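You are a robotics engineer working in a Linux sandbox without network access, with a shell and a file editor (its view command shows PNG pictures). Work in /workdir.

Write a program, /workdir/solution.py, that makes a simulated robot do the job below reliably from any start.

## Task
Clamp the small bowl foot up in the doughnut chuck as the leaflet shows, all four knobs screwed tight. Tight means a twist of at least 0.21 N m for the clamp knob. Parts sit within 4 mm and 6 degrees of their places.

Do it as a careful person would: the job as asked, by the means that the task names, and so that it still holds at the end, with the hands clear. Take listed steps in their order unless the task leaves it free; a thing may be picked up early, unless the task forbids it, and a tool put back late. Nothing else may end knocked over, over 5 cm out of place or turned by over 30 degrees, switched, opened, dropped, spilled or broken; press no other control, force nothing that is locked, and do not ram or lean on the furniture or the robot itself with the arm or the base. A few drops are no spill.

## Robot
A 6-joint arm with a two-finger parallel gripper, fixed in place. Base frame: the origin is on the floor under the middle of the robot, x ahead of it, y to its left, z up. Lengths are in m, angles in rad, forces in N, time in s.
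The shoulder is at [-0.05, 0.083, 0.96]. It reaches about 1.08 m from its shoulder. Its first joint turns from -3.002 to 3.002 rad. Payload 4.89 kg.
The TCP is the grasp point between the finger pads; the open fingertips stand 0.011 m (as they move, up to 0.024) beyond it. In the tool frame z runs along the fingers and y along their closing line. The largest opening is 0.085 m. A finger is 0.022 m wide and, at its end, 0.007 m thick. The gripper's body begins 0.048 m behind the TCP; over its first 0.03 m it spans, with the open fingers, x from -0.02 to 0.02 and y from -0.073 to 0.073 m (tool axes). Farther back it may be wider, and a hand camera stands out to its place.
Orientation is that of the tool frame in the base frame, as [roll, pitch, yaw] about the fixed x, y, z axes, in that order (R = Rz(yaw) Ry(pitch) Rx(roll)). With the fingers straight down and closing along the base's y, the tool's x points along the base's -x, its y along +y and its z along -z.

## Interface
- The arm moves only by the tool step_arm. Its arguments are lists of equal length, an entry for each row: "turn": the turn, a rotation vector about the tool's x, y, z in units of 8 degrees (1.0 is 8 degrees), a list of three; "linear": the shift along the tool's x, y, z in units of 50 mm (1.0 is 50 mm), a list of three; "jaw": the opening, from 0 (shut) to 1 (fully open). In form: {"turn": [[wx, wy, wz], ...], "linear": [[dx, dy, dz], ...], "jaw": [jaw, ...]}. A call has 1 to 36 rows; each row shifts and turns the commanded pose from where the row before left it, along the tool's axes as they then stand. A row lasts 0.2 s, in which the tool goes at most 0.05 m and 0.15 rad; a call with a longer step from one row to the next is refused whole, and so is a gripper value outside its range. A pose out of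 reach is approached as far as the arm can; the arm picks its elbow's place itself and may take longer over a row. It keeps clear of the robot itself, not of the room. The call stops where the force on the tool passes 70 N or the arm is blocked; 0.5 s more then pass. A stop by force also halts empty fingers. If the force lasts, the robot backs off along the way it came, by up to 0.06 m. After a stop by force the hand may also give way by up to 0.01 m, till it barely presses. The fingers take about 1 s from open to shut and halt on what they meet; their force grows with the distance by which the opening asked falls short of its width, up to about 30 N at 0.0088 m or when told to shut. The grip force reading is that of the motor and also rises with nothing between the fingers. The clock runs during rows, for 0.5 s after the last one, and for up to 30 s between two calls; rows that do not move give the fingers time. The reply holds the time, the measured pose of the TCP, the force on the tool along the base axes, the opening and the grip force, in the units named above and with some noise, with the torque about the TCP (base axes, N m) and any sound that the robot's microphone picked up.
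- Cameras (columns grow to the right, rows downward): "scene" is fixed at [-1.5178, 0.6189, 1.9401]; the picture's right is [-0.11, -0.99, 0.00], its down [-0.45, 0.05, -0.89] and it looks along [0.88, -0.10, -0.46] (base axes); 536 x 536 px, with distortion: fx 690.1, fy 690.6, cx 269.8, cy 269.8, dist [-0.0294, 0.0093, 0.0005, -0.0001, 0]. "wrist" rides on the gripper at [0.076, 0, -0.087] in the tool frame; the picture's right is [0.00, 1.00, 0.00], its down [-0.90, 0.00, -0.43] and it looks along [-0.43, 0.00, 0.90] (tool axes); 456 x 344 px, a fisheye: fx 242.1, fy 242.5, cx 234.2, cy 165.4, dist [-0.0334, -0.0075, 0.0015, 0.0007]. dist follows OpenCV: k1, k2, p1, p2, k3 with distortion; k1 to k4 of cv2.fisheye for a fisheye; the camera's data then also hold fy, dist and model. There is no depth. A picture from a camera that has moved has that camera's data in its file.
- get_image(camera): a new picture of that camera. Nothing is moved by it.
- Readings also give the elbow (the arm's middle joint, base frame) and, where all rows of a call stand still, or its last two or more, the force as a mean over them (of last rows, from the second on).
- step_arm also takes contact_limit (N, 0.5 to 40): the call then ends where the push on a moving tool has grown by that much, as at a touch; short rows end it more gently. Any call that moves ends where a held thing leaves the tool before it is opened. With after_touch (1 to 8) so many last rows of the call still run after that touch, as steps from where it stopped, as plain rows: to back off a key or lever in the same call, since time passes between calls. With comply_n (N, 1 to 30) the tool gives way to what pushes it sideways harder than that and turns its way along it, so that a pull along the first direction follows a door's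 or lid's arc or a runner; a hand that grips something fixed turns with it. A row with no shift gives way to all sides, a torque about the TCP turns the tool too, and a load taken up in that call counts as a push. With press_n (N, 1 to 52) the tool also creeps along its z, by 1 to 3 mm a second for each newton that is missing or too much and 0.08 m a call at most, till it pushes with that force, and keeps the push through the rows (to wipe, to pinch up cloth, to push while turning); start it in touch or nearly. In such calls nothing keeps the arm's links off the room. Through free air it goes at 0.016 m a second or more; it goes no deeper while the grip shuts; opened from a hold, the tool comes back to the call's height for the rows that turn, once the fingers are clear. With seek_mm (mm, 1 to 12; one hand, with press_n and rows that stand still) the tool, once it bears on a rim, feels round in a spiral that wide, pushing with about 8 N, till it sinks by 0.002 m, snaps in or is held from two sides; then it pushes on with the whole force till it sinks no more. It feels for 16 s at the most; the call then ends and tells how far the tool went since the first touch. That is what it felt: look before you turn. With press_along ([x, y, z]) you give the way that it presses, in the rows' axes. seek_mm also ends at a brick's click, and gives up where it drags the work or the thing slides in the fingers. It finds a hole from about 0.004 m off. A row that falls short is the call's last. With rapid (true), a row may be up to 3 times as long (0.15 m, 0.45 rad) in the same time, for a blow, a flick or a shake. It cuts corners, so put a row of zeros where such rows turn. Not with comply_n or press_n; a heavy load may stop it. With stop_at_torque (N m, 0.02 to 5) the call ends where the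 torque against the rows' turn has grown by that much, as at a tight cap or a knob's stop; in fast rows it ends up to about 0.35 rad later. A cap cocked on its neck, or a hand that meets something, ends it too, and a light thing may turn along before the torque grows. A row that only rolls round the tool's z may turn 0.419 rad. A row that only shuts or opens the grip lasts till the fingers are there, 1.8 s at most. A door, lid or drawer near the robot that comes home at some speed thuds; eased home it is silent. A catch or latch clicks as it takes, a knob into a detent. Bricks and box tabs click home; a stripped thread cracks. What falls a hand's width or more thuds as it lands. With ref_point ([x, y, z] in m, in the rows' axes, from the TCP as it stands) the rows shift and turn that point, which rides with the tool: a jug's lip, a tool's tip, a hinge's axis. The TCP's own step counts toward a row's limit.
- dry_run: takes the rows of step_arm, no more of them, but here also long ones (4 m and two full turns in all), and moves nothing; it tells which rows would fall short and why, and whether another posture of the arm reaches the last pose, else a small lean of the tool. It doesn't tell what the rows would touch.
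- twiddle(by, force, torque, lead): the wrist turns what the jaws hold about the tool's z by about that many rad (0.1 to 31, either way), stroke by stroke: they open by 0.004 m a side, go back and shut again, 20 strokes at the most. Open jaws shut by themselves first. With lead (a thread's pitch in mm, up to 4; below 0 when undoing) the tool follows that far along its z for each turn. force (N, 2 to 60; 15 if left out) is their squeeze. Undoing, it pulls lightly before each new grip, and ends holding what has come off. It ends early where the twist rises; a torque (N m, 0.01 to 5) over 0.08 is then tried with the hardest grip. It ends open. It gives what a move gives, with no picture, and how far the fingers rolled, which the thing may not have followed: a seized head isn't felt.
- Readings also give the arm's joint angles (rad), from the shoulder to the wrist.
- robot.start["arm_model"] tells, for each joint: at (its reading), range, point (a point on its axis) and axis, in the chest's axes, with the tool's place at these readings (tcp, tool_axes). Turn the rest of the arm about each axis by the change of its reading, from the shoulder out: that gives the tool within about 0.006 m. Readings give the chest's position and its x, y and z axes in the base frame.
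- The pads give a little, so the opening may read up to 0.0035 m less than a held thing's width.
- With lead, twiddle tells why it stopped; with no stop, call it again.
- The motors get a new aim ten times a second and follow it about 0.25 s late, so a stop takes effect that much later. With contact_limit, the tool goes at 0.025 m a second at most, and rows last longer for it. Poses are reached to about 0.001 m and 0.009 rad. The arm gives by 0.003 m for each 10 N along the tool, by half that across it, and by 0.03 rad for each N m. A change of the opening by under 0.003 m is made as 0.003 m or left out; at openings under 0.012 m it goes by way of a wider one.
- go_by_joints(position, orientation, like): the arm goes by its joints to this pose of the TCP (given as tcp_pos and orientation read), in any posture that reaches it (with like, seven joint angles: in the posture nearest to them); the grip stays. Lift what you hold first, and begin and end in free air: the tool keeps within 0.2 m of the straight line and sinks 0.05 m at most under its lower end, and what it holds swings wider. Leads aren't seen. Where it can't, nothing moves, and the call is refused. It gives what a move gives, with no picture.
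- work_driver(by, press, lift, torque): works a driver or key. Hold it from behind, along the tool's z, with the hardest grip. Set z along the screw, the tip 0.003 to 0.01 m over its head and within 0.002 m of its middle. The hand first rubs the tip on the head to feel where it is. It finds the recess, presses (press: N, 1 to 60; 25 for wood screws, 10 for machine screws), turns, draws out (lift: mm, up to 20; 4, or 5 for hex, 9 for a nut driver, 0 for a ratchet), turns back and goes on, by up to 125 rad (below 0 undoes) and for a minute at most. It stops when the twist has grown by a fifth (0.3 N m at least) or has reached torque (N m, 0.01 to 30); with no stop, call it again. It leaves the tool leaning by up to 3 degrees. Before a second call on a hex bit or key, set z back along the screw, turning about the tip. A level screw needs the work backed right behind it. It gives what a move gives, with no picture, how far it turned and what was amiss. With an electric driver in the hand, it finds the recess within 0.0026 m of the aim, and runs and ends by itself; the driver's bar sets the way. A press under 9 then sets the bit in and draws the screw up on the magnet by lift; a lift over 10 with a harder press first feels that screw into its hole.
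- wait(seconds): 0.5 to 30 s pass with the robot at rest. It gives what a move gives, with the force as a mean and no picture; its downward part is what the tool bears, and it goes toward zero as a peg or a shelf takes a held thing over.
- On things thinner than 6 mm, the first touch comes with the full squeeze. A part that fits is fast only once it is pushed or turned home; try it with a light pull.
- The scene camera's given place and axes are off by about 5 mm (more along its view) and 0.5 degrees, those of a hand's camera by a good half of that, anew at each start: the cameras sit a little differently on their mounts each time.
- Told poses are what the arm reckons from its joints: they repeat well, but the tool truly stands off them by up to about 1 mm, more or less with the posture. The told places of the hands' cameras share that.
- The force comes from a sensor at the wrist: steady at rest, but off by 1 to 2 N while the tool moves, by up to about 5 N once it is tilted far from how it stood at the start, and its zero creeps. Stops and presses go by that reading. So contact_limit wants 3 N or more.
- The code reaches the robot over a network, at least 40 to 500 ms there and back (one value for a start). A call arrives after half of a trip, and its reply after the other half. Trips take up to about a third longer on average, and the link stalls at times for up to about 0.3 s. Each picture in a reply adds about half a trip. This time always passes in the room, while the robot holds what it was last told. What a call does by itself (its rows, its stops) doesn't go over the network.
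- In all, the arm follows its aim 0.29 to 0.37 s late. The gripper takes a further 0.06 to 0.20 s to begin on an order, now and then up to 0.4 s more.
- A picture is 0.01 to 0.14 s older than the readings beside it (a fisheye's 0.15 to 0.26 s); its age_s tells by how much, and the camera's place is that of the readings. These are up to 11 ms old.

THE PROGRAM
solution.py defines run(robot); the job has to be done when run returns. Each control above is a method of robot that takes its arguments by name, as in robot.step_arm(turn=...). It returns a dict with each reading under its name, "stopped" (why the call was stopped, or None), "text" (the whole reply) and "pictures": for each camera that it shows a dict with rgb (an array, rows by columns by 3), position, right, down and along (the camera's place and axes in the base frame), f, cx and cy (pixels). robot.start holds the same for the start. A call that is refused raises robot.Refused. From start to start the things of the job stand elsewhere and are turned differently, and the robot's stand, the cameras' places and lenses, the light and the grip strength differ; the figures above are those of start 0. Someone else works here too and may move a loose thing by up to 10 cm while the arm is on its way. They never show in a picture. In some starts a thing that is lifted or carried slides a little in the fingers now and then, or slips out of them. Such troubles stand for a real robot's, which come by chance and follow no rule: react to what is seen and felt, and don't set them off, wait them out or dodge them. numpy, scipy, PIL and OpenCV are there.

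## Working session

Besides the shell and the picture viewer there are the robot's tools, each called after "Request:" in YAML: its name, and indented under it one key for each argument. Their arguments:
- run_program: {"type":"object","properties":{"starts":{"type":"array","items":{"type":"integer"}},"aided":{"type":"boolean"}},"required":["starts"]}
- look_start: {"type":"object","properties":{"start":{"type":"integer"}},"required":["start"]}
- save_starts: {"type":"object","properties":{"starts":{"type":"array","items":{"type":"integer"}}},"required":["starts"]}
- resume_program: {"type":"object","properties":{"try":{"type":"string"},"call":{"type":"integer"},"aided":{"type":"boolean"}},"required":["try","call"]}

Start 0 reads:
time_s: 0.0
tcp_pos: [0.2322, 0.4502, 1.0943]
orientation: [-3.142, 0.0, 3.141]
ft_force: [0.0, 0.0, 0.0]
moment: [0.0, 0.0, 0.0]
finger_gap: 0.0851
gripper_force: 0.1
joint angles: [0.923, -0.061, 0.0, 1.754, 1.693, 1.571, 0.923]
elbow: [0.0391, -0.0161, 1.3841]
chest position: [0.0001, -0.0, 0.9601]
chest axes: [[1.0, 0.0, 0.0], [0.0, 1.0, 0.0], [0.0, 0.0, 1.0]]
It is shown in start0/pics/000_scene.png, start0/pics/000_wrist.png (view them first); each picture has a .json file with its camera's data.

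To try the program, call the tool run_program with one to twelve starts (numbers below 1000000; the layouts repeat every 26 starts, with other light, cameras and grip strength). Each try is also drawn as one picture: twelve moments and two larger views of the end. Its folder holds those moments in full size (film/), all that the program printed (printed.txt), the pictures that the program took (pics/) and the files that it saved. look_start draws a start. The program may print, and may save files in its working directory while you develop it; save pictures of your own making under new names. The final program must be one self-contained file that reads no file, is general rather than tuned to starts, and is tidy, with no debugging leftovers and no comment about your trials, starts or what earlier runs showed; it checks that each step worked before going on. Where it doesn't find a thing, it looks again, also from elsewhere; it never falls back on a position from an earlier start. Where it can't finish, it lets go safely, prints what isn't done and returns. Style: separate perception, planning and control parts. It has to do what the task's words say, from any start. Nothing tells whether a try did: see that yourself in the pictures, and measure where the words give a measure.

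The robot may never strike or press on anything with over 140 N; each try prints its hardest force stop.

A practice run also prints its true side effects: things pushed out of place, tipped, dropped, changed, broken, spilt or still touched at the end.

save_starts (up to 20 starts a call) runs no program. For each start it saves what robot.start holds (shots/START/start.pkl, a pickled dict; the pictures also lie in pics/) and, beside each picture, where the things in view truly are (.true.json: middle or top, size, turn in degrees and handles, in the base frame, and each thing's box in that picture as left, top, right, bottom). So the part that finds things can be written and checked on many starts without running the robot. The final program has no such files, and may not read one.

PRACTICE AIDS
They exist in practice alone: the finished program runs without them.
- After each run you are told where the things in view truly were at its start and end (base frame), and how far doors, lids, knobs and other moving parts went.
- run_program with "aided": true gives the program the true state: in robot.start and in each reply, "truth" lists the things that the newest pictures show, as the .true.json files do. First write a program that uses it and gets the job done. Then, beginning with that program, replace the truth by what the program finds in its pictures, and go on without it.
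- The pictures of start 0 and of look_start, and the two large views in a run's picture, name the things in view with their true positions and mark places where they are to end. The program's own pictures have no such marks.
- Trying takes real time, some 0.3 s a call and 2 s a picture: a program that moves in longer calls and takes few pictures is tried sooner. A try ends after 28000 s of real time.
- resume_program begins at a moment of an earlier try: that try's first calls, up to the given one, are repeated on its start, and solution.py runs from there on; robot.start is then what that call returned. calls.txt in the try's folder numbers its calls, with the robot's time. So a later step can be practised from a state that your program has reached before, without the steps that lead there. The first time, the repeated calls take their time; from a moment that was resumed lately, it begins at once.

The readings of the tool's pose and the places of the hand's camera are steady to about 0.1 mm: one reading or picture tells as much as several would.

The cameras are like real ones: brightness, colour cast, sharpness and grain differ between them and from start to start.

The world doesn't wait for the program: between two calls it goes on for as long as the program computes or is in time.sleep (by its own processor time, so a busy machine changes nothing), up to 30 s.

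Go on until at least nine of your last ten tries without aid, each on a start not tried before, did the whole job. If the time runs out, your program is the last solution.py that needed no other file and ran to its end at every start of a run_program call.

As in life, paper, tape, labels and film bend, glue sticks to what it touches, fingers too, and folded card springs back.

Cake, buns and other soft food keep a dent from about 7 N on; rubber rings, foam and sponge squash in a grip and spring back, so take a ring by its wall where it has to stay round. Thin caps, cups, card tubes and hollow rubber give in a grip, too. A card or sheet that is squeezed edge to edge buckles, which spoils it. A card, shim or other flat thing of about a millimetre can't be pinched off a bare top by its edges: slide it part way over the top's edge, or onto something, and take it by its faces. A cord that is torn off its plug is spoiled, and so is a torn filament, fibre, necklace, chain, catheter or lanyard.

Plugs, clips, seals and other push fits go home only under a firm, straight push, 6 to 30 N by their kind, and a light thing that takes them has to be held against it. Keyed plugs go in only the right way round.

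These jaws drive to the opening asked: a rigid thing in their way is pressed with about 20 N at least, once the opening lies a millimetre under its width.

```bash
cd /workdir; ls -laR . | head -60; for f in start0/pics/*.json; do echo $f; cat $f; echo; done; nproc; free -g; python3 -V; python3 -c "import cv2,scipy,numpy;print(cv2.__version__,scipy.__version__,numpy.__version__)"
```

```text
.:
total 16
drwxr-xr-x  4 agent agent 4096 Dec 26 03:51 .
drwxr-xr-x 22 root  root  4096 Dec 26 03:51 ..
drwxr-xr-x  2 agent agent 4096 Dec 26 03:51 pics
drwxr-xr-x  3 agent agent 4096 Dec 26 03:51 start0

./pics:
total 8
drwxr-xr-x 2 agent agent 4096 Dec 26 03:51 .
drwxr-xr-x 4 agent agent 4096 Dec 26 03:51 ..

./start0:
total 12
drwxr-xr-x 3 agent agent 4096 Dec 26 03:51 .
drwxr-xr-x 4 agent agent 4096 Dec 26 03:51 ..
drwxr-xr-x 2 agent agent 4096 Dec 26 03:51 pics

./start0/pics:
total 692
drwxr-xr-x 2 agent agent   4096 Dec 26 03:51 .
drwxr-xr-x 3 agent agent   4096 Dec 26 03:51 ..
-rw-r--r-- 1 agent agent    275 Jan  1  1970 000_scene.json
-rw-r--r-- 1 agent agent 435639 Jan  1  1970 000_scene.png
-rw-r--r-- 1 agent agent    272 Jan  1  1970 000_wrist.json
-rw-r--r-- 1 agent agent 252005 Jan  1  1970 000_wrist.png
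start0/pics/000_scene.json
{"position": [-1.5178, 0.6189, 1.9401], "right": [-0.1135, -0.9935, 0.0], "down": [-0.453, 0.0517, -0.89], "along": [0.8843, -0.101, -0.4559], "f": 690.1, "cx": 269.8, "cy": 269.8, "fy": 690.6, "dist": [-0.0294, 0.0093, 0.0005, -0.0001, 0], "model": "radial", "age_s": 0.045}
start0/pics/000_wrist.json
{"position": [0.1565, 0.4508, 1.1812], "right": [-0.0003, 1.0, -0.0008], "down": [0.903, 0.0006, 0.4296], "along": [0.4296, -0.0006, -0.903], "f": 242.1, "cx": 234.2, "cy": 165.4, "fy": 242.5, "dist": [-0.0334, -0.0075, 0.0015, 0.0007], "model": "fisheye", "age_s": 0.223}
2
               total        used        free      shared  buff/cache   available
Mem:               3           0           3           0           0           3
Swap:              0           0           0
Python 3.13.15
4.12.0 1.16.1 2.3.5
```

View /workdir/start0/pics/000_scene.png

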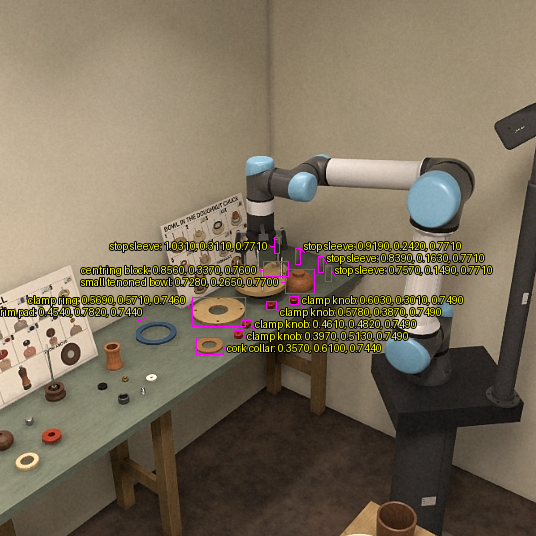

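View /workdir/start0/pics/000_wrist.png

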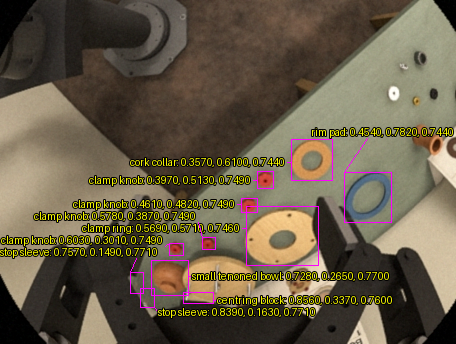

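Request:
save_starts:
  starts: [0,1,2,3,4,5,6,7,8,9,10,11,12]

```text
shots/0: start.pkl, pics/000_scene.true.json, pics/000_wrist.true.json
shots/1: start.pkl, pics/000_scene.true.json, pics/000_wrist.true.json
shots/2: start.pkl, pics/000_scene.true.json, pics/000_wrist.true.json
shots/3: start.pkl, pics/000_scene.true.json, pics/000_wrist.true.json
shots/4: start.pkl, pics/000_scene.true.json, pics/000_wrist.true.json
shots/5: start.pkl, pics/000_scene.true.json, pics/000_wrist.true.json
shots/6: start.pkl, pics/000_scene.true.json, pics/000_wrist.true.json
shots/7: start.pkl, pics/000_scene.true.json, pics/000_wrist.true.json
shots/8: start.pkl, pics/000_scene.true.json, pics/000_wrist.true.json
shots/9: start.pkl, pics/000_scene.true.json, pics/000_wrist.true.json
shots/10: start.pkl, pics/000_scene.true.json, pics/000_wrist.true.json
shots/11: start.pkl, pics/000_scene.true.json, pics/000_wrist.true.json
shots/12: start.pkl, pics/000_scene.true.json, pics/000_wrist.true.json
```

Request:
look_start:
  start: 1

```text
time_s: 0.0
tcp_pos: [0.5508, 0.1032, 1.0517]
orientation: [-3.141, 0.0, 3.141]
ft_force: [0.0, 0.0, 0.0]
moment: [0.0, 0.0, 0.0]
finger_gap: 0.0851
gripper_force: 0.1
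joint angles: [-0.063, 0.005, 0.0, 1.801, 1.806, 1.571, -0.063]
elbow: [0.0621, 0.007, 1.385]
chest position: [-0.0, 0.0001, 0.96]
chest axes: [[1.0, 0.0, 0.0], [0.0, 1.0, 0.0], [0.0, 0.0, 1.0]]
pictures: runs/002_start1/pics/000_scene.png, runs/002_start1/pics/000_wrist.png
```

```bash
cd /workdir; ls -R shots/0 runs; cat shots/0/pics/000_scene.true.json; echo; cat shots/0/pics/000_wrist.true.json; echo; python3 -c "
import pickle
d=pickle.load(open('shots/0/start.pkl','rb'))
for k,v in d.items():
    if k=='pictures':
        for c,p in v.items(): print(c,{a:(b if a!='rgb' else b.shape) for a,b in p.items()})
    else: print(k,v)
"
```

```text
runs:
002_start1

runs/002_start1:
pics

runs/002_start1/pics:
000_scene.json
000_scene.png
000_wrist.json
000_wrist.png

shots/0:
pics
start.pkl

shots/0/pics:
000_scene.json
000_scene.png
000_scene.true.json
000_wrist.json
000_wrist.png
000_wrist.true.json
{"time_s": 0.0, "things": [{"name": "centring block", "centre": [0.856, 0.337, 0.76], "size": [0.096, 0.096, 0.04], "yaw": -49.0, "tilt": 0, "foot_top_z": [0.74, 0.78], "box": [263, 261, 288, 276]}, {"name": "rim pad", "centre": [0.454, 0.782, 0.744], "size": [0.136, 0.136, 0.008], "yaw": 20.0, "tilt": 0, "foot_top_z": [0.74, 0.748], "box": [135, 321, 177, 345]}, {"name": "small tenoned bowl", "centre": [0.728, 0.265, 0.77], "size": [0.112, 0.112, 0.06], "yaw": -58.0, "tilt": 0, "foot_top_z": [0.74, 0.8], "box": [285, 269, 314, 293]}, {"name": "cork collar", "centre": [0.357, 0.61, 0.744], "size": [0.088, 0.088, 0.008], "yaw": -126.0, "tilt": 0, "foot_top_z": [0.74, 0.748], "box": [196, 337, 223, 354]}, {"name": "clamp ring", "centre": [0.569, 0.571, 0.746], "size": [0.184, 0.184, 0.012], "yaw": 41.0, "tilt": 0, "foot_top_z": [0.74, 0.752], "box": [192, 297, 245, 326]}, {"name":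 "stop sleeve", "centre": [0.919, 0.242, 0.771], "size": [0.019, 0.019, 0.062], "yaw": -139.0, "tilt": 0, "foot_top_z": [0.74, 0.802], "box": [295, 248, 300, 264]}, {"name": "stop sleeve", "centre": [0.757, 0.149, 0.771], "size": [0.019, 0.019, 0.062], "yaw": -5.0, "tilt": 0, "foot_top_z": [0.74, 0.802], "box": [325, 265, 331, 281]}, {"name": "stop sleeve", "centre": [1.031, 0.311, 0.771], "size": [0.019, 0.019, 0.062], "yaw": -166.0, "tilt": 0, "foot_top_z": [0.74, 0.802], "box": [274, 237, 279, 253]}, {"name": "stop sleeve", "centre": [0.839, 0.163, 0.771], "size": [0.019, 0.019, 0.062], "yaw": -42.0, "tilt": 0, "foot_top_z": [0.74, 0.802], "box": [318, 256, 323, 272]}, {"name": "clamp knob", "centre": [0.603, 0.301, 0.749], "size": [0.032, 0.032, 0.018], "yaw": -152.0, "tilt": 0, "foot_top_z": [0.74, 0.758], "box": [289, 296, 298, 304]}, {"name": "clamp knob", "centre": [0.578, 0.387, 0.749], "size": [0.032, 0.032, 0.018], "yaw": 165.0, "tilt": 0, "foot_top_z": [0.74, 0.758], "box": [266, 301, 276, 309]}, {"name": "clamp knob", "centre": [0.461, 0.482, 0.749], "size": [0.032, 0.032, 0.018], "yaw": 101.0, "tilt": 0, "foot_top_z": [0.74, 0.758], "box": [241, 320, 251, 329]}, {"name": "clamp knob", "centre": [0.397, 0.513, 0.749], "size": [0.032, 0.032, 0.018], "yaw": -158.0, "tilt": 0, "foot_top_z": [0.74, 0.758], "box": [233, 330, 243, 339]}]}
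{"time_s": 0.0, "things": [{"name": "centring block", "centre": [0.856, 0.337, 0.76], "size": [0.096, 0.096, 0.04], "yaw": -49.0, "tilt": 0, "foot_top_z": [0.74, 0.78], "box": [183, 292, 213, 303]}, {"name": "rim pad", "centre": [0.454, 0.782, 0.744], "size": [0.136, 0.136, 0.008], "yaw": 20.0, "tilt": 0, "foot_top_z": [0.74, 0.748], "box": [344, 172, 391, 222]}, {"name": "small tenoned bowl", "centre": [0.728, 0.265, 0.77], "size": [0.112, 0.112, 0.06], "yaw": -58.0, "tilt": 0, "foot_top_z": [0.74, 0.8], "box": [151, 260, 188, 295]}, {"name": "cork collar", "centre": [0.357, 0.61, 0.744], "size": [0.088, 0.088, 0.008], "yaw": -126.0, "tilt": 0, "foot_top_z": [0.74, 0.748], "box": [291, 139, 332, 180]}, {"name": "clamp ring", "centre": [0.569, 0.571, 0.746], "size": [0.184, 0.184, 0.012], "yaw": 41.0, "tilt": 0, "foot_top_z": [0.74, 0.752], "box": [246, 206, 318, 265]}, {"name": "stop sleeve", "centre": [0.919, 0.242, 0.771], "size": [0.019, 0.019, 0.062], "yaw": -139.0, "tilt": 0, "foot_top_z": [0.74, 0.802]}, {"name": "stop sleeve", "centre": [0.757, 0.149, 0.771], "size": [0.019, 0.019, 0.062], "yaw": -5.0, "tilt": 0, "foot_top_z": [0.74, 0.802], "box": [130, 272, 143, 293]}, {"name": "stop sleeve", "centre": [1.031, 0.311, 0.771], "size": [0.019, 0.019, 0.062], "yaw": -166.0, "tilt": 0, "foot_top_z": [0.74, 0.802]}, {"name": "stop sleeve", "centre": [0.839, 0.163, 0.771], "size": [0.019, 0.019, 0.062], "yaw": -42.0, "tilt": 0, "foot_top_z": [0.74, 0.802], "box": [140, 288, 154, 307]}, {"name": "clamp knob", "centre": [0.603, 0.301, 0.749], "size": [0.032, 0.032, 0.018], "yaw": -152.0, "tilt": 0, "foot_top_z": [0.74, 0.758], "box": [169, 243, 183, 255]}, {"name": "clamp knob", "centre": [0.578, 0.387, 0.749], "size": [0.032, 0.032, 0.018], "yaw": 165.0, "tilt": 0, "foot_top_z":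 [0.74, 0.758], "box": [202, 237, 215, 249]}, {"name": "clamp knob", "centre": [0.461, 0.482, 0.749], "size": [0.032, 0.032, 0.018], "yaw": 101.0, "tilt": 0, "foot_top_z": [0.74, 0.758], "box": [241, 198, 257, 212]}, {"name": "clamp knob", "centre": [0.397, 0.513, 0.749], "size": [0.032, 0.032, 0.018], "yaw": -158.0, "tilt": 0, "foot_top_z": [0.74, 0.758], "box": [257, 171, 273, 188]}]}
stopped None
text time_s: 0.0
tcp_pos: [0.2322, 0.4502, 1.0943]
orientation: [-3.142, 0.0, 3.141]
ft_force: [0.0, 0.0, 0.0]
moment: [0.0, 0.0, 0.0]
finger_gap: 0.0851
gripper_force: 0.1
joint angles: [0.923, -0.061, 0.0, 1.754, 1.693, 1.571, 0.923]
elbow: [0.0391, -0.0161, 1.3841]
chest position: [0.0001, -0.0, 0.9601]
chest axes: [[1.0, 0.0, 0.0], [0.0, 1.0, 0.0], [0.0, 0.0, 1.0]]
time_s 0.0
tcp_pos [0.2322, 0.4502, 1.0943]
orientation [-3.142, 0.0, 3.141]
ft_force [0.0, 0.0, 0.0]
moment [0.0, 0.0, 0.0]
finger_gap 0.0851
gripper_force 0.1
joint angles [0.923, -0.061, 0.0, 1.754, 1.693, 1.571, 0.923]
elbow [0.0391, -0.0161, 1.3841]
chest position [0.0001, -0.0, 0.9601]
chest axes [[1.0, 0.0, 0.0], [0.0, 1.0, 0.0], [0.0, 0.0, 1.0]]
scene {'position': array([-1.5178,  0.6189,  1.9401]), 'right': array([-0.1135, -0.9935,  0.    ]), 'down': array([-0.453 ,  0.0517, -0.89  ]), 'along': array([ 0.8843, -0.101 , -0.4559]), 'f': 690.1, 'cx': 269.8, 'cy': 269.8, 'fy': 690.6, 'dist': array([-0.0294,  0.0093,  0.0005, -0.0001,  0.    ]), 'model': 'radial', 'age_s': 0.045, 'rgb': (536, 536, 3)}
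wrist {'position': array([0.1565, 0.4508, 1.1812]), 'right': array([-3.e-04,  1.e+00, -8.e-04]), 'down': array([9.030e-01, 6.000e-04, 4.296e-01]), 'along': array([ 4.296e-01, -6.000e-04, -9.030e-01]), 'f': 242.1, 'cx': 234.2, 'cy': 165.4, 'fy': 242.5, 'dist': array([-0.0334, -0.0075,  0.0015,  0.0007]), 'model': 'fisheye', 'age_s': 0.223, 'rgb': (344, 456, 3)}
arm_model {'at': [0.92398, -0.06109, 0.0, 1.75388, 1.69262, 1.5708, 0.92415], 'range': [[-2.96706, 2.96706], [-1.65806, 1.95477], [0.0, 0.0], [0.03491, 2.86234], [-1.15192, 4.76475], [-2.96706, 2.96706], [-3.05433, 3.05433]], 'point': [[0.06, 0.0, 0.0], [-0.0501, 0.0832, 0.0], [-0.0501, 0.0832, 0.0], [0.0388, -0.0165, 0.4242], [0.2733, 0.294, 0.3765], [0.1719, 0.3706, 0.3765], [0.2322, 0.4503, 0.2765]], 'axis': [[0.0, 0.0, 1.0], [-0.798, 0.6026, 0.0], [0.0, 0.0, 0.0], [-0.798, 0.6026, 0.0], [0.798, -0.6026, 0.0], [-0.6026, -0.798, 0.0003], [-0.0001, -0.0003, -1.0]], 'slides': [False, False, False, False, False, False, False], 'tcp': [0.2321, 0.4503, 0.1344], 'tool_axes': [[-1.0, 0.0001, 0.0001], [0.0001, 1.0, -0.0003], [-0.0001, -0.0003, -1.0]]}
```

View /workdir/runs/002_start1/pics/000_scene.png

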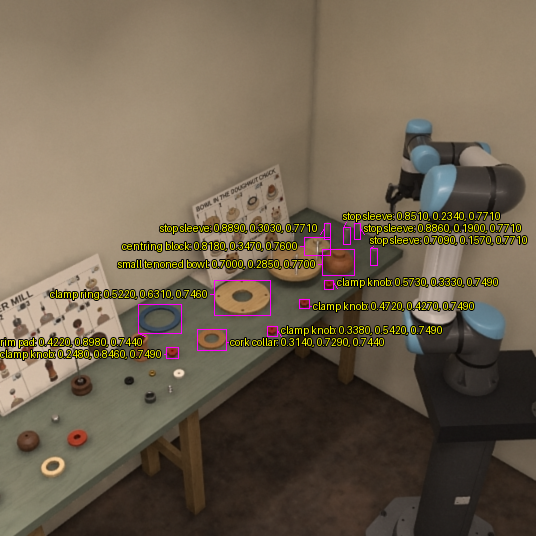

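View /workdir/runs/002_start1/pics/000_wrist.png

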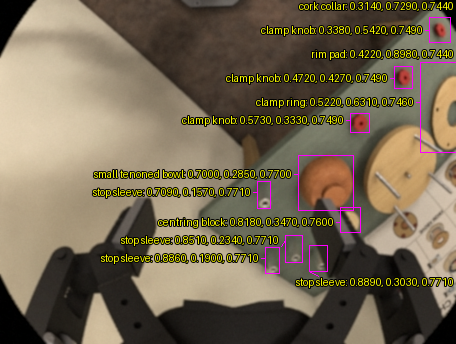

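```bash
cd /workdir; mkdir -p view; python3 -c "
import pickle,cv2,numpy as np
S=[];W=[]
for s in range(12):
    d=pickle.load(open(f'shots/{s}/start.pkl','rb'))
    S.append(d['pictures']['scene']['rgb']);W.append(d['pictures']['wrist']['rgb'])
    print(s,d['tcp_pos'],d['orientation'],d['joint angles'],d['pictures']['scene']['position'],d['pictures']['scene']['rgb'].shape,d['pictures']['scene']['f'],d['pictures']['wrist']['rgb'].shape,d['pictures']['wrist']['f'])
g=lambda L,n:np.vstack([np.hstack(L[i:i+n]) for i in range(0,len(L),n)])
cv2.imwrite('view/scenes.png',g(S,4)[...,::-1]);cv2.imwrite('view/wrists.png',g(W,4)[...,::-1])
"
```

```text
0 [0.2322, 0.4502, 1.0943] [-3.142, 0.0, 3.141] [0.923, -0.061, 0.0, 1.754, 1.693, 1.571, 0.923] [-1.5178  0.6189  1.9401] (536, 536, 3) 690.1 (344, 456, 3) 242.1
1 [0.5508, 0.1032, 1.0517] [-3.141, 0.0, 3.141] [-0.063, 0.005, 0.0, 1.801, 1.806, 1.571, -0.063] [-1.3196  0.6466  2.1511] (536, 536, 3) 690.1 (344, 456, 3) 242.1
2 [0.1821, 0.4683, 1.0505] [-3.141, 0.0, -3.14] [1.035, -0.037, 0.0, 1.845, 1.806, 1.571, 1.033] [-1.6259  1.3279  1.6023] (536, 536, 3) 690.1 (344, 456, 3) 242.1
3 [0.2552, 0.4886, 1.1099] [-3.142, 0.0, 3.141] [0.934, 0.042, 0.0, 1.611, 1.655, 1.571, 0.934] [-1.6249  1.197   1.7402] (536, 536, 3) 690.1 (344, 456, 3) 242.1
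4 [0.5853, 0.2055, 1.0925] [3.141, 0.0, 3.14] [0.133, 0.138, 0.0, 1.55, 1.689, 1.571, 0.134] [-1.1844  1.0929  2.0407] (536, 536, 3) 690.1 (344, 456, 3) 242.1
5 [0.243, 0.519, 1.0514] [3.142, 0.0, -3.142] [0.986, 0.122, 0.0, 1.676, 1.799, 1.571, 0.986] [-1.4419  0.4935  2.0285] (536, 536, 3) 690.1 (344, 456, 3) 242.1
6 [0.3371, 0.4312, 1.0798] [-3.141, -0.002, 3.141] [0.735, 0.019, 0.0, 1.714, 1.731, 1.569, 0.735] [-1.3119  0.6892  2.1356] (536, 536, 3) 690.1 (344, 456, 3) 242.1
7 [0.3458, 0.3432, 1.0742] [3.14, 0.004, -3.136] [0.572, -0.145, 0.0, 1.881, 1.74, 1.573, 0.567] [-1.5499  0.7985  2.0123] (536, 536, 3) 690.1 (344, 456, 3) 242.1
8 [0.5005, 0.393, 1.1034] [-3.14, 0.0, 3.14] [0.501, 0.201, 0.0, 1.449, 1.648, 1.573, 0.503] [-1.2248  1.1638  2.0215] (536, 536, 3) 690.1 (344, 456, 3) 242.1
9 [0.531, -0.2209, 1.1277] [3.142, 0.0, 3.14] [-0.7, 0.026, 0.0, 1.583, 1.609, 1.571, -0.696] [0.5316 1.4246 2.1369] (536, 536, 3) 690.1 (344, 456, 3) 242.1
10 [0.5363, 0.0556, 1.0833] [-3.141, 0.0, -3.142] [-0.168, -0.065, 0.0, 1.785, 1.723, 1.571, -0.166] [1.2017 1.4478 2.054 ] (536, 536, 3) 690.1 (344, 456, 3) 242.1
11 [0.3556, -0.369, 1.0637] [3.14, 0.0, 3.14] [-1.183, -0.072, 0.0, 1.843, 1.772, 1.571, -1.182] [-0.9299  0.3863  2.0325] (536, 536, 3) 690.1 (344, 456, 3) 242.1
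```

View /workdir/view/scenes.png

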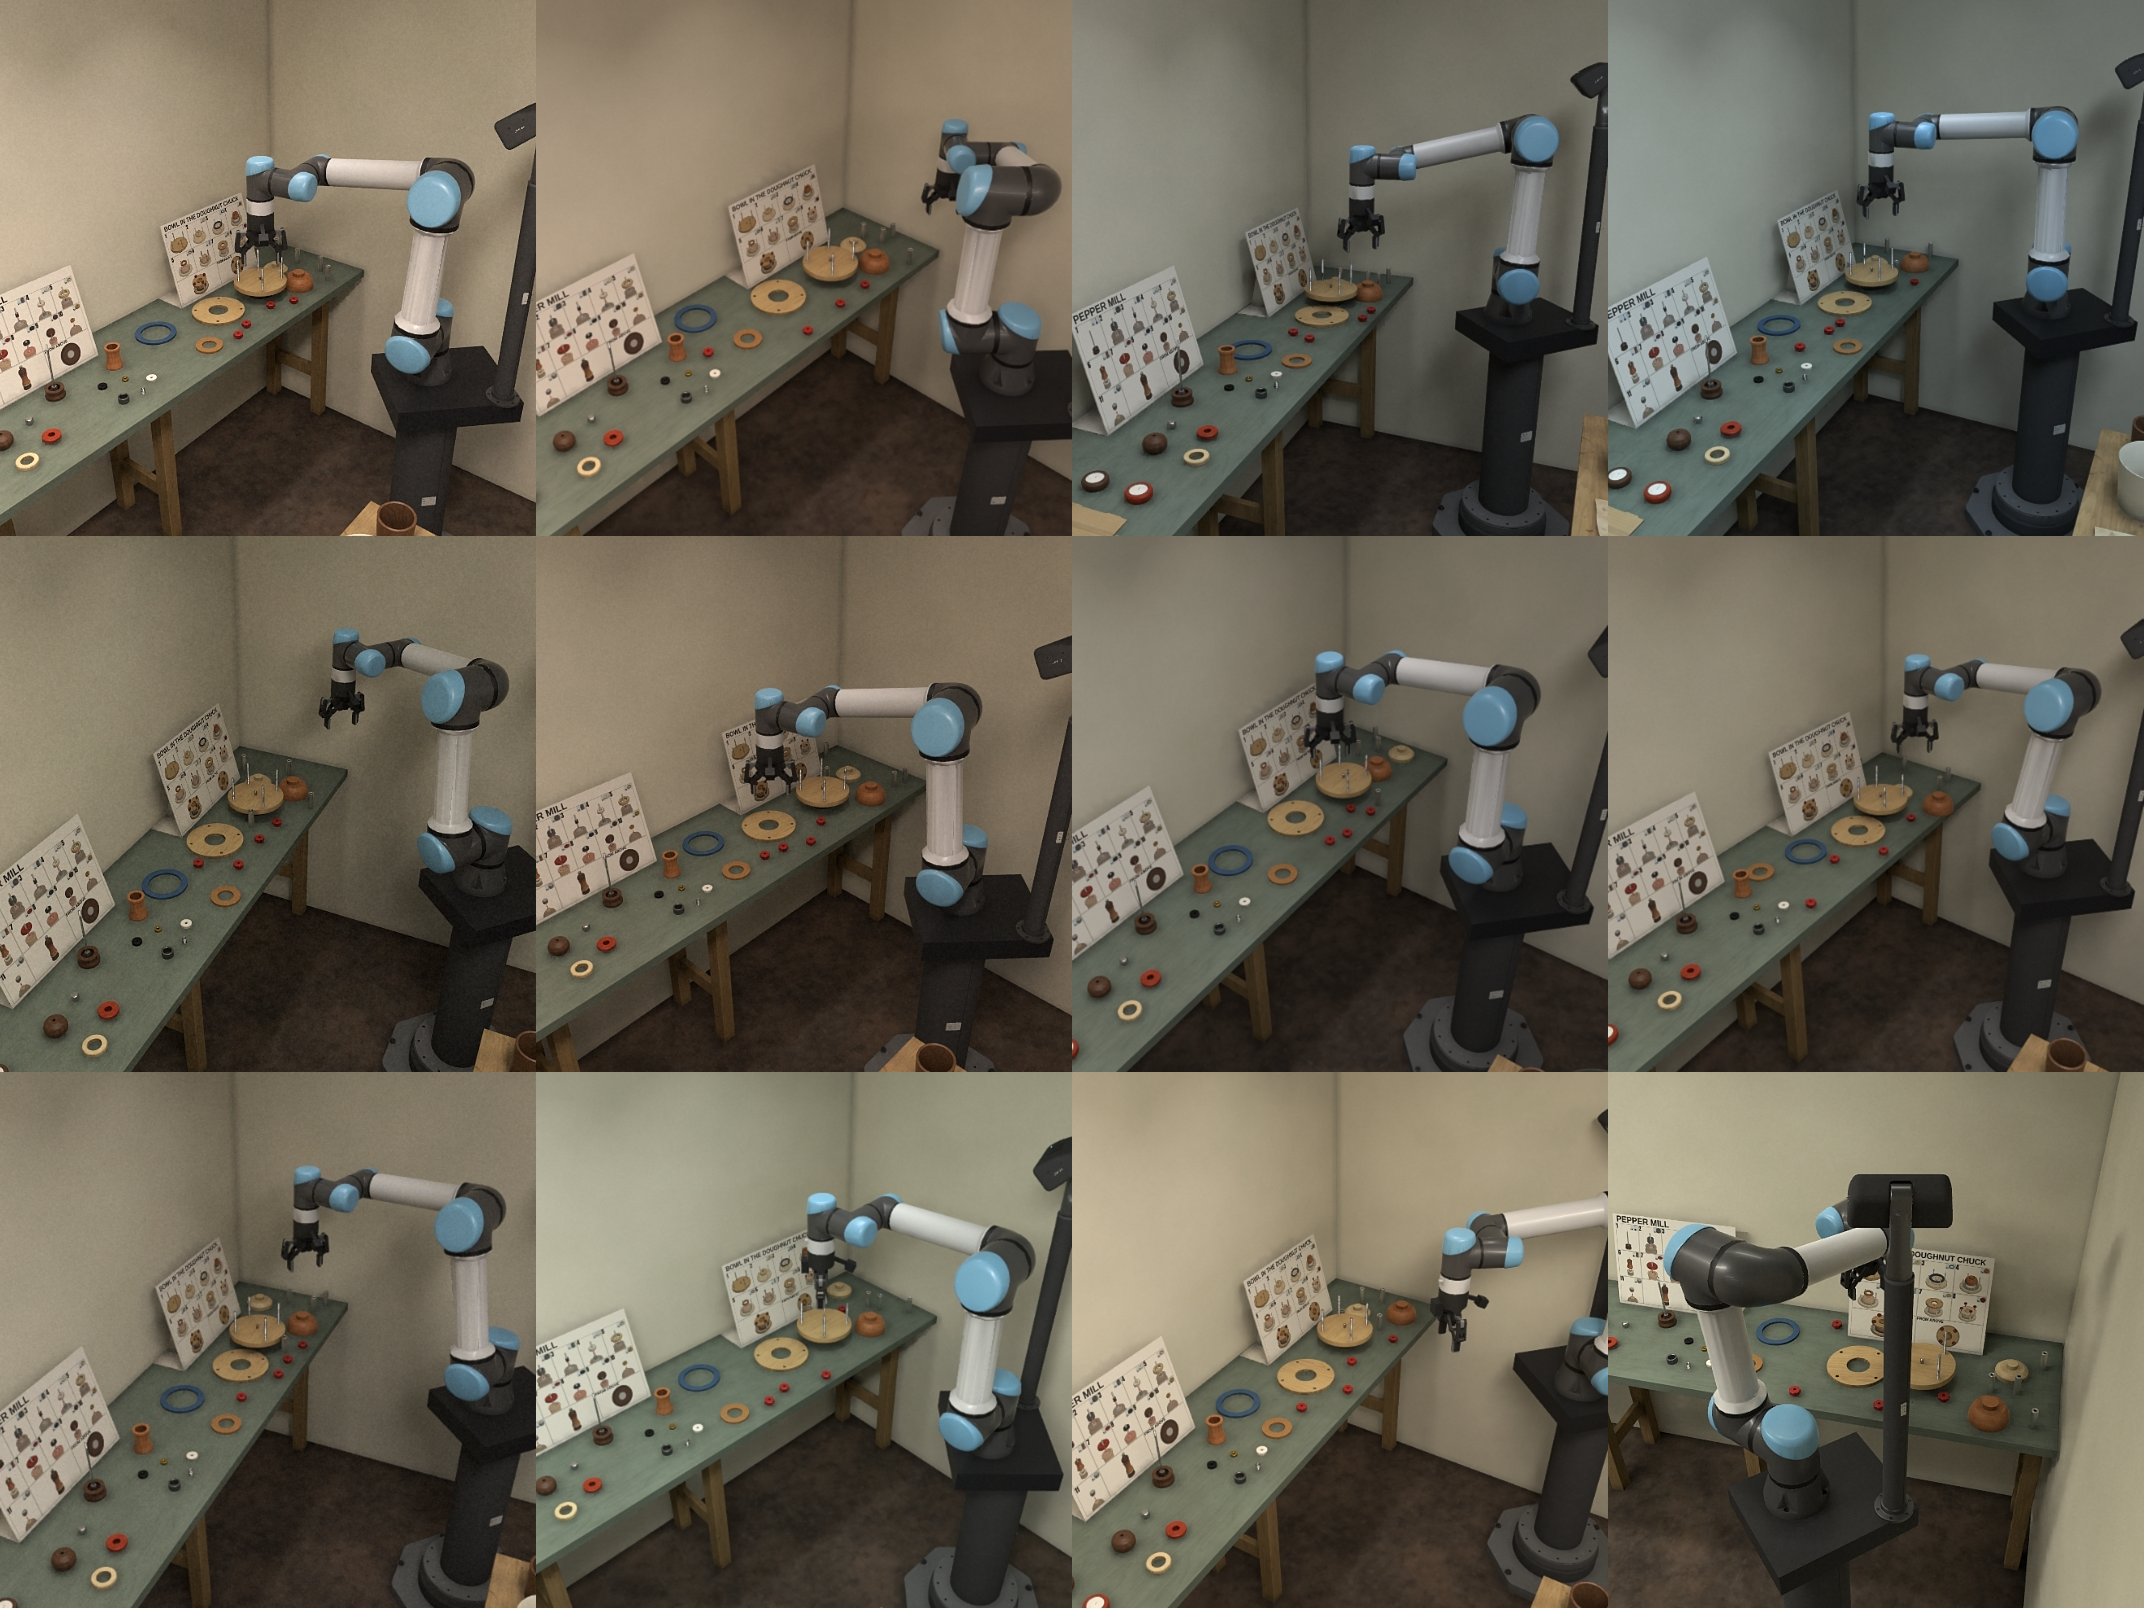

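View /workdir/view/wrists.png

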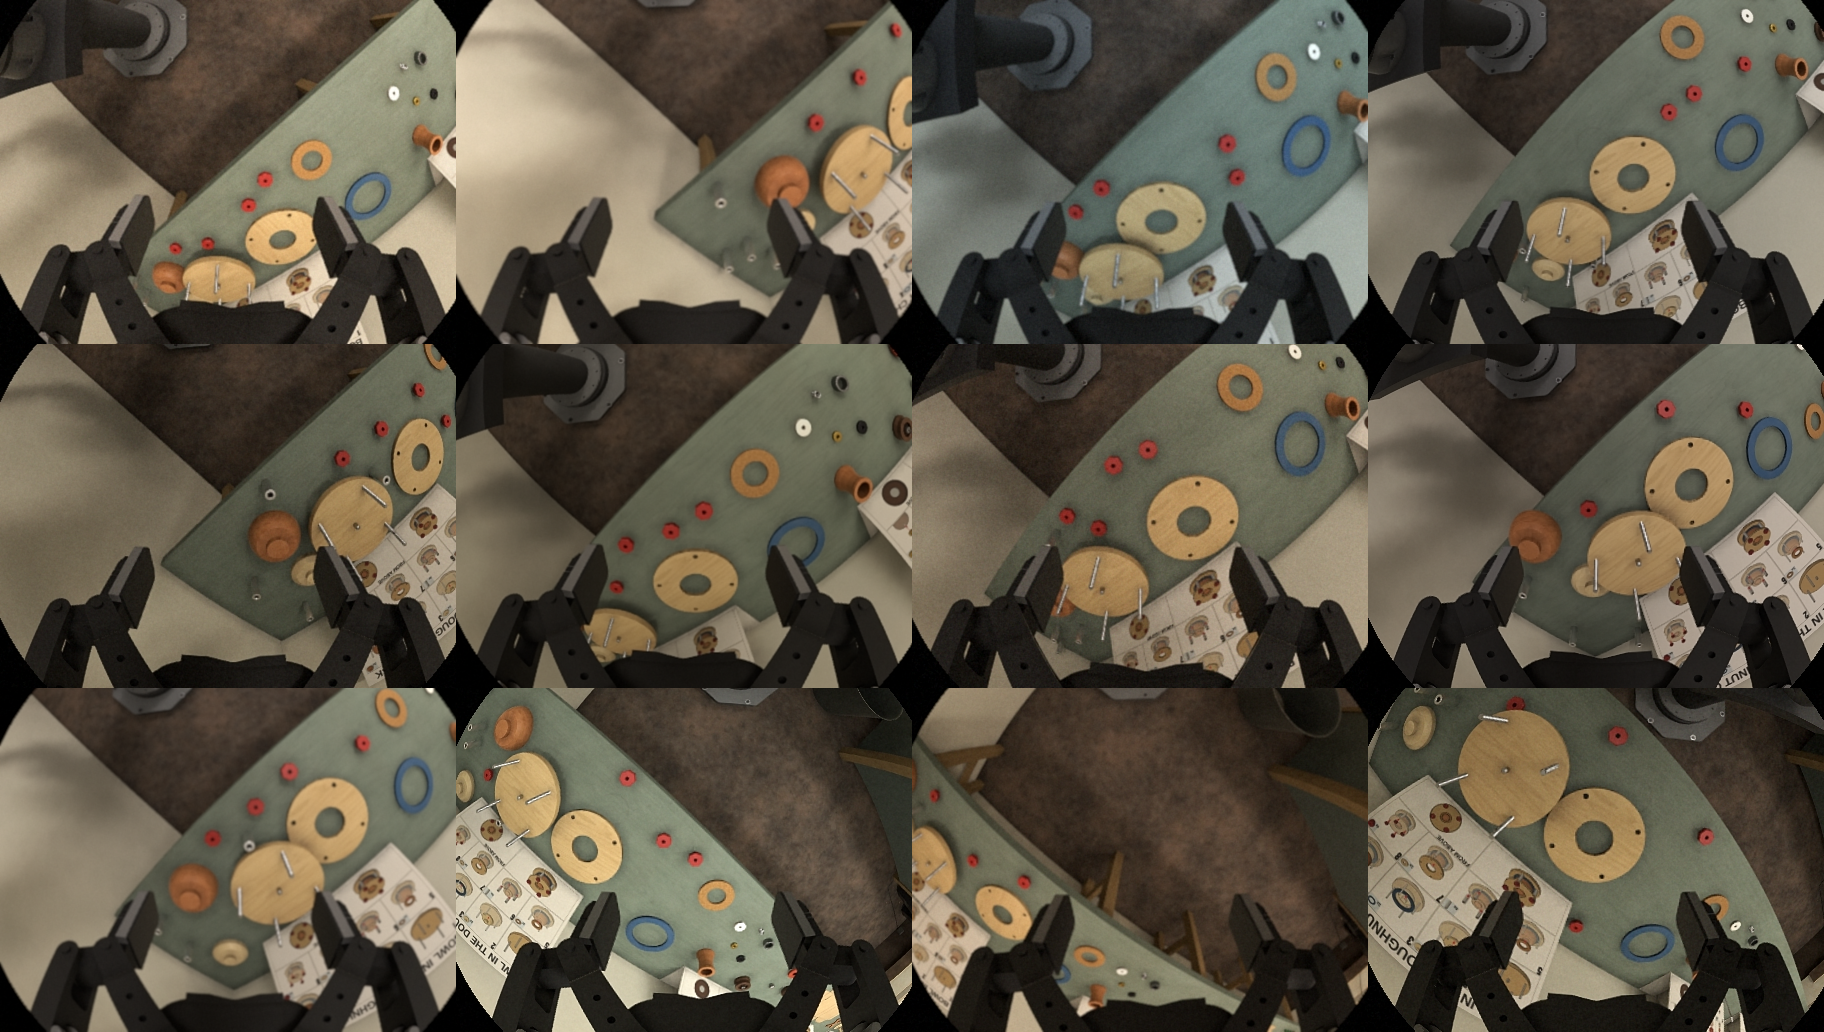

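Request:
save_starts:
  starts: [13,14,15,16,17,18,19,20,21,22,23,24,25]

```text
shots/13: start.pkl, pics/000_scene.true.json, pics/000_wrist.true.json
shots/14: start.pkl, pics/000_scene.true.json, pics/000_wrist.true.json
shots/15: start.pkl, pics/000_scene.true.json, pics/000_wrist.true.json
shots/16: start.pkl, pics/000_scene.true.json, pics/000_wrist.true.json
shots/17: start.pkl, pics/000_scene.true.json, pics/000_wrist.true.json
shots/18: start.pkl, pics/000_scene.true.json, pics/000_wrist.true.json
shots/19: start.pkl, pics/000_scene.true.json, pics/000_wrist.true.json
shots/20: start.pkl, pics/000_scene.true.json, pics/000_wrist.true.json
shots/21: start.pkl, pics/000_scene.true.json, pics/000_wrist.true.json
shots/22: start.pkl, pics/000_scene.true.json, pics/000_wrist.true.json
shots/23: start.pkl, pics/000_scene.true.json, pics/000_wrist.true.json
shots/24: start.pkl, pics/000_scene.true.json, pics/000_wrist.true.json
shots/25: start.pkl, pics/000_scene.true.json, pics/000_wrist.true.json
```

```bash
cd /workdir; python3 -c "
import json,pickle,numpy as np
for s in range(26):
    d=pickle.load(open(f'shots/{s}/start.pkl','rb'))
    T=json.load(open(f'shots/{s}/pics/000_scene.true.json'))['things']
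    print(s,'tcp',d['tcp_pos'],'cam',d['pictures']['scene']['position'], d['arm_model']['point'][0])
    print('   ',' '.join(t['name'].split()[-1]+'(%.3f,%.3f)'%tuple(t['centre'][:2]) for t in T), 'z',set(t['foot_top_z'][0] for t in T), set(tuple(t['size']) for t in T) if s<3 else '')
"
```

```text
0 tcp [0.2322, 0.4502, 1.0943] cam [-1.5178  0.6189  1.9401] [0.06, 0.0, 0.0]
    block(0.856,0.337) pad(0.454,0.782) bowl(0.728,0.265) collar(0.357,0.610) ring(0.569,0.571) sleeve(0.919,0.242) sleeve(0.757,0.149) sleeve(1.031,0.311) sleeve(0.839,0.163) knob(0.603,0.301) knob(0.578,0.387) knob(0.461,0.482) knob(0.397,0.513) z {0.74} {(0.032, 0.032, 0.018), (0.088, 0.088, 0.008), (0.019, 0.019, 0.062), (0.112, 0.112, 0.06), (0.184, 0.184, 0.012), (0.096, 0.096, 0.04), (0.136, 0.136, 0.008)}
1 tcp [0.5508, 0.1032, 1.0517] cam [-1.3196  0.6466  2.1511] [0.06, 0.0, 0.0]
    block(0.818,0.347) pad(0.422,0.898) bowl(0.700,0.285) collar(0.314,0.729) ring(0.522,0.631) sleeve(0.889,0.303) sleeve(0.709,0.157) sleeve(0.851,0.234) sleeve(0.886,0.190) knob(0.472,0.427) knob(0.573,0.333) knob(0.338,0.542) knob(0.248,0.846) z {0.74} {(0.032, 0.032, 0.018), (0.088, 0.088, 0.008), (0.019, 0.019, 0.062), (0.112, 0.112, 0.06), (0.184, 0.184, 0.012), (0.096, 0.096, 0.04), (0.136, 0.136, 0.008)}
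2 tcp [0.1821, 0.4683, 1.0505] cam [-1.6259  1.3279  1.6023] [0.06, 0.0, 0.0]
    block(0.692,0.331) pad(0.252,0.806) bowl(0.545,0.266) collar(0.120,0.702) ring(0.420,0.500) sleeve(0.660,0.120) sleeve(0.657,0.210) sleeve(0.760,0.282) sleeve(0.620,0.182) knob(0.247,0.612) knob(0.395,0.326) knob(0.315,0.642) knob(0.337,0.386) z {0.74} {(0.032, 0.032, 0.018), (0.088, 0.088, 0.008), (0.019, 0.019, 0.062), (0.112, 0.112, 0.06), (0.184, 0.184, 0.012), (0.096, 0.096, 0.04), (0.136, 0.136, 0.008)}
3 tcp [0.2552, 0.4886, 1.1099] cam [-1.6249  1.197   1.7402] [0.06, 0.0, 0.0]
    block(0.727,0.332) pad(0.343,0.801) bowl(0.659,0.195) collar(0.131,0.639) ring(0.424,0.554) sleeve(0.847,0.236) sleeve(0.741,0.092) sleeve(0.601,0.294) sleeve(0.647,0.466) knob(0.507,0.261) knob(0.280,0.616) knob(0.165,0.778) knob(0.240,0.665) z {0.74} 
4 tcp [0.5853, 0.2055, 1.0925] cam [-1.1844  1.0929  2.0407] [0.06, 0.0, 0.0]
    block(0.875,0.386) pad(0.425,0.838) bowl(0.776,0.289) collar(0.308,0.685) ring(0.584,0.636) sleeve(1.002,0.398) sleeve(0.663,0.267) sleeve(0.629,0.497) sleeve(0.904,0.254) knob(0.536,0.501) knob(0.605,0.414) knob(0.429,0.606) knob(0.478,0.720) z {0.74} 
5 tcp [0.243, 0.519, 1.0514] cam [-1.4419  0.4935  2.0285] [0.06, 0.0, 0.0]
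    block(0.881,0.229) pad(0.440,0.748) bowl(0.713,0.163) collar(0.286,0.634) ring(0.533,0.534) sleeve(0.800,0.066) sleeve(0.844,0.315) sleeve(1.056,0.304) sleeve(0.829,0.019) knob(0.354,0.545) knob(0.547,0.354) knob(0.429,0.395) knob(0.395,0.486) guide(0.197,0.716) spring(0.133,0.737) spacer(0.204,0.793) z {0.74} 
6 tcp [0.3371, 0.4312, 1.0798] cam [-1.3119  0.6892  2.1356] [0.06, 0.0, 0.0]
    block(0.802,0.089) pad(0.316,0.746) bowl(0.707,0.205) collar(0.225,0.596) ring(0.486,0.525) sleeve(0.852,0.167) sleeve(0.519,0.242) sleeve(0.838,0.246) sleeve(0.929,0.161) knob(0.373,0.374) knob(0.473,0.276) knob(0.500,0.338) knob(0.346,0.434) z {0.74} 
7 tcp [0.3458, 0.3432, 1.0742] cam [-1.5499  0.7985  2.0123] [0.06, 0.0, 0.0]
    block(0.646,0.321) pad(0.327,0.699) bowl(0.527,0.205) collar(0.236,0.850) ring(0.416,0.513) sleeve(0.841,0.264) sleeve(0.651,0.168) sleeve(0.847,0.443) sleeve(0.719,0.116) knob(0.257,0.613) knob(0.046,0.708) knob(0.277,0.451) knob(0.463,0.318) leaflet(0.613,0.628) z {0.74} 
8 tcp [0.5005, 0.393, 1.1034] cam [-1.2248  1.1638  2.0215] [0.06, 0.0, 0.0]
    block(0.939,0.382) pad(0.463,0.813) bowl(0.719,0.302) collar(0.296,0.726) ring(0.566,0.588) sleeve(0.909,0.274) sleeve(0.596,0.420) sleeve(0.814,0.214) sleeve(0.841,0.152) knob(0.601,0.351) knob(0.536,0.433) knob(0.467,0.494) knob(0.394,0.644) z {0.74} 
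9 tcp [0.531, -0.2209, 1.1277] cam [0.5316 1.4246 2.1369] [0.06, 0.0, 0.0]
    block(0.459,-0.881) pad(0.925,-0.335) bowl(0.352,-0.634) collar(0.790,-0.161) ring(0.663,-0.466) sleeve(0.310,-0.763) sleeve(0.570,-0.681) sleeve(0.202,-0.744) sleeve(0.352,-0.785) knob(0.449,-0.746) knob(0.687,-0.213) knob(0.644,-0.279) knob(0.510,-0.347) z {0.74} 
10 tcp [0.5363, 0.0556, 1.0833] cam [1.2017 1.4478 2.054 ] [0.06, 0.0, 0.0]
    block(0.566,-0.676) pad(1.069,-0.253) bowl(0.415,-0.617) collar(0.975,-0.107) ring(0.838,-0.335) sleeve(0.519,-0.557) sleeve(0.640,-0.622) sleeve(0.523,-0.763) sleeve(0.448,-0.743) knob(0.496,-0.469) knob(0.728,-0.226) knob(0.674,-0.372) knob(0.886,-0.174) z {0.74} 
11 tcp [0.3556, -0.369, 1.0637] cam [-0.9299  0.3863  2.0325] [0.06, 0.0, 0.0]
    block(0.184,-0.749) pad(0.723,-0.255) bowl(0.073,-0.576) collar(0.620,-0.110) ring(0.440,-0.383) sleeve(0.156,-0.648) sleeve(0.152,-0.839) sleeve(0.111,-0.707) sleeve(-0.017,-0.652) knob(0.195,-0.514) knob(0.260,-0.344) knob(0.649,-0.427) knob(0.433,-0.172) leaflet(0.484,-0.623) z {0.74} 
12 tcp [0.2387, 0.5315, 1.0505] cam [-1.6947  1.0813  1.5721] [0.06, 0.0, 0.0]
    block(0.939,0.311) pad(0.480,0.784) bowl(0.763,0.272) collar(0.248,0.677) ring(0.521,0.526) sleeve(0.836,0.111) sleeve(0.557,0.287) sleeve(0.636,0.245) sleeve(0.769,0.129) knob(0.483,0.332) knob(0.362,0.473) knob(0.377,0.609) knob(0.305,0.562) guide(0.161,0.751) spring(0.098,0.772) spacer(0.168,0.829) z {0.74} 
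13 tcp [0.5375, 0.1573, 1.0476] cam [-1.3226  0.7928  2.1161] [0.06, 0.0, 0.0]
    block(0.870,0.262) pad(0.345,0.777) bowl(0.711,0.197) collar(0.210,0.677) ring(0.490,0.539) sleeve(0.775,0.337) sleeve(0.600,0.257) sleeve(0.791,0.080) sleeve(0.819,0.393) knob(0.479,0.313) knob(0.535,0.284) knob(0.339,0.510) knob(0.266,0.557) z {0.74} 
14 tcp [0.3225, 0.3748, 1.0585] cam [-1.5125  0.7797  2.0437] [0.06, 0.0, 0.0]
    block(0.685,0.333) pad(0.337,0.803) bowl(0.632,0.184) collar(0.223,0.675) ring(0.379,0.548) sleeve(0.871,0.235) sleeve(0.787,0.303) sleeve(0.528,0.256) sleeve(0.773,0.230) knob(0.337,0.375) knob(0.450,0.299) knob(0.203,0.515) knob(0.164,0.790) leaflet(0.668,0.586) z {0.74} 
15 tcp [0.5555, 0.0708, 1.0548] cam [-1.3887  1.3174  1.8747] [0.06, 0.0, 0.0]
    block(0.985,0.443) pad(0.374,0.890) bowl(0.607,0.368) collar(0.234,0.782) ring(0.553,0.669) sleeve(0.921,0.286) sleeve(0.756,0.388) sleeve(0.761,0.183) sleeve(0.846,0.242) knob(0.466,0.524) knob(0.501,0.471) knob(0.437,0.756) knob(0.358,0.677) z {0.74} 
16 tcp [0.1045, 0.4914, 1.0827] cam [-1.3006  0.8862  2.1637] [0.06, 0.0, 0.0]
    block(0.931,0.362) pad(0.294,0.826) bowl(0.606,0.257) collar(0.160,0.708) ring(0.397,0.625) sleeve(0.686,0.177) sleeve(0.723,0.111) sleeve(0.796,0.386) sleeve(0.735,0.185) knob(0.485,0.495) knob(0.461,0.367) knob(0.269,0.519) z {0.74} 
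17 tcp [0.5599, 0.0367, 1.1022] cam [-1.5183  1.1227  1.7988] [0.06, 0.0, 0.0]
    block(0.991,0.425) pad(0.484,0.875) bowl(0.805,0.332) collar(0.310,0.829) ring(0.547,0.660) sleeve(0.977,0.303) sleeve(0.613,0.380) sleeve(0.885,0.159) sleeve(0.891,0.247) knob(0.428,0.740) knob(0.347,0.582) knob(0.356,0.743) knob(0.424,0.576) z {0.74} 
18 tcp [0.5756, 0.1596, 1.11] cam [-1.5394  0.8247  1.8907] [0.06, 0.0, 0.0]
    block(0.779,0.291) pad(0.419,0.771) bowl(0.613,0.217) collar(0.286,0.682) ring(0.549,0.505) sleeve(0.898,0.251) sleeve(0.844,0.114) sleeve(0.915,0.363) sleeve(0.857,0.186) knob(0.516,0.337) knob(0.412,0.403) knob(0.395,0.597) knob(0.337,0.556) z {0.74} 
19 tcp [0.2439, 0.485, 1.0559] cam [-1.1839  1.1222  2.0916] [0.06, 0.0, 0.0]
    block(0.792,0.198) pad(0.392,0.878) bowl(0.662,0.277) collar(0.321,0.693) ring(0.553,0.578) sleeve(0.875,0.289) sleeve(0.950,0.357) sleeve(0.788,0.074) sleeve(0.805,0.438) knob(0.514,0.392) knob(0.412,0.505) knob(0.569,0.364) knob(0.407,0.636) z {0.74} 
20 tcp [0.464, -0.3031, 1.1119] cam [0.7835 1.2458 2.1497] [0.06, 0.0, 0.0]
    block(0.318,-0.796) pad(0.769,-0.396) bowl(0.221,-0.692) collar(0.680,-0.242) ring(0.560,-0.522) sleeve(0.081,-0.903) sleeve(0.095,-0.845) sleeve(0.159,-0.786) sleeve(0.223,-0.878) knob(0.281,-0.582) knob(0.393,-0.496) knob(0.399,-0.396) knob(0.602,-0.362) z {0.74} 
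21 tcp [0.1952, 0.4261, 1.0939] cam [-1.6216  0.6252  1.8244] [0.06, 0.0, 0.0]
    block(0.719,0.256) pad(0.365,0.782) bowl(0.923,0.234) collar(0.261,0.644) ring(0.575,0.576) sleeve(0.879,0.099) sleeve(0.830,0.119) sleeve(0.814,0.164) sleeve(0.801,0.326) knob(0.590,0.328) knob(0.382,0.517) knob(0.527,0.338) knob(0.489,0.449) z {0.74} 
22 tcp [0.2832, 0.465, 1.0616] cam [-1.9439  0.3767  1.539 ] [0.06, 0.0, 0.0]
    block(0.717,0.245) pad(0.303,0.739) bowl(0.536,0.219) collar(0.155,0.612) ring(0.451,0.560) sleeve(0.707,0.096) sleeve(0.878,0.327) sleeve(0.802,0.301) sleeve(0.673,0.149) knob(0.455,0.352) knob(0.415,0.399) knob(0.353,0.473) knob(0.239,0.539) z {0.74} 
23 tcp [0.5588, 0.0719, 1.0568] cam [-1.3846  1.0016  1.9639] [0.06, 0.0, 0.0]
    block(0.802,0.313) pad(0.434,0.789) bowl(0.662,0.196) collar(0.215,0.652) ring(0.477,0.549) sleeve(0.884,0.122) sleeve(0.739,0.129) sleeve(0.769,0.024) sleeve(0.814,0.186) knob(0.427,0.381) knob(0.292,0.606) knob(0.556,0.279) knob(0.326,0.673) z {0.74} 
24 tcp [0.5602, 0.0057, 1.0857] cam [-1.2382  1.141   2.0328] [0.06, 0.0, 0.0]
    block(0.763,0.356) pad(0.373,0.755) bowl(0.670,0.212) collar(0.200,0.690) ring(0.514,0.546) sleeve(0.768,0.115) sleeve(0.563,0.278) sleeve(0.817,0.135) sleeve(0.917,0.223) knob(0.481,0.384) knob(0.267,0.518) knob(0.320,0.603) knob(0.375,0.458) z {0.74} 
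25 tcp [0.5034, 0.0525, 1.1445] cam [-1.2141  1.0809  2.0468] [0.06, 0.0, 0.0]
    block(1.012,0.389) pad(0.564,0.813) bowl(0.765,0.292) collar(0.378,0.747) ring(0.626,0.569) sleeve(0.886,0.123) sleeve(0.895,0.208) sleeve(0.630,0.325) sleeve(0.903,0.263) knob(0.506,0.692) knob(0.521,0.485) knob(0.572,0.420) knob(0.430,0.628) z {0.74} 
```

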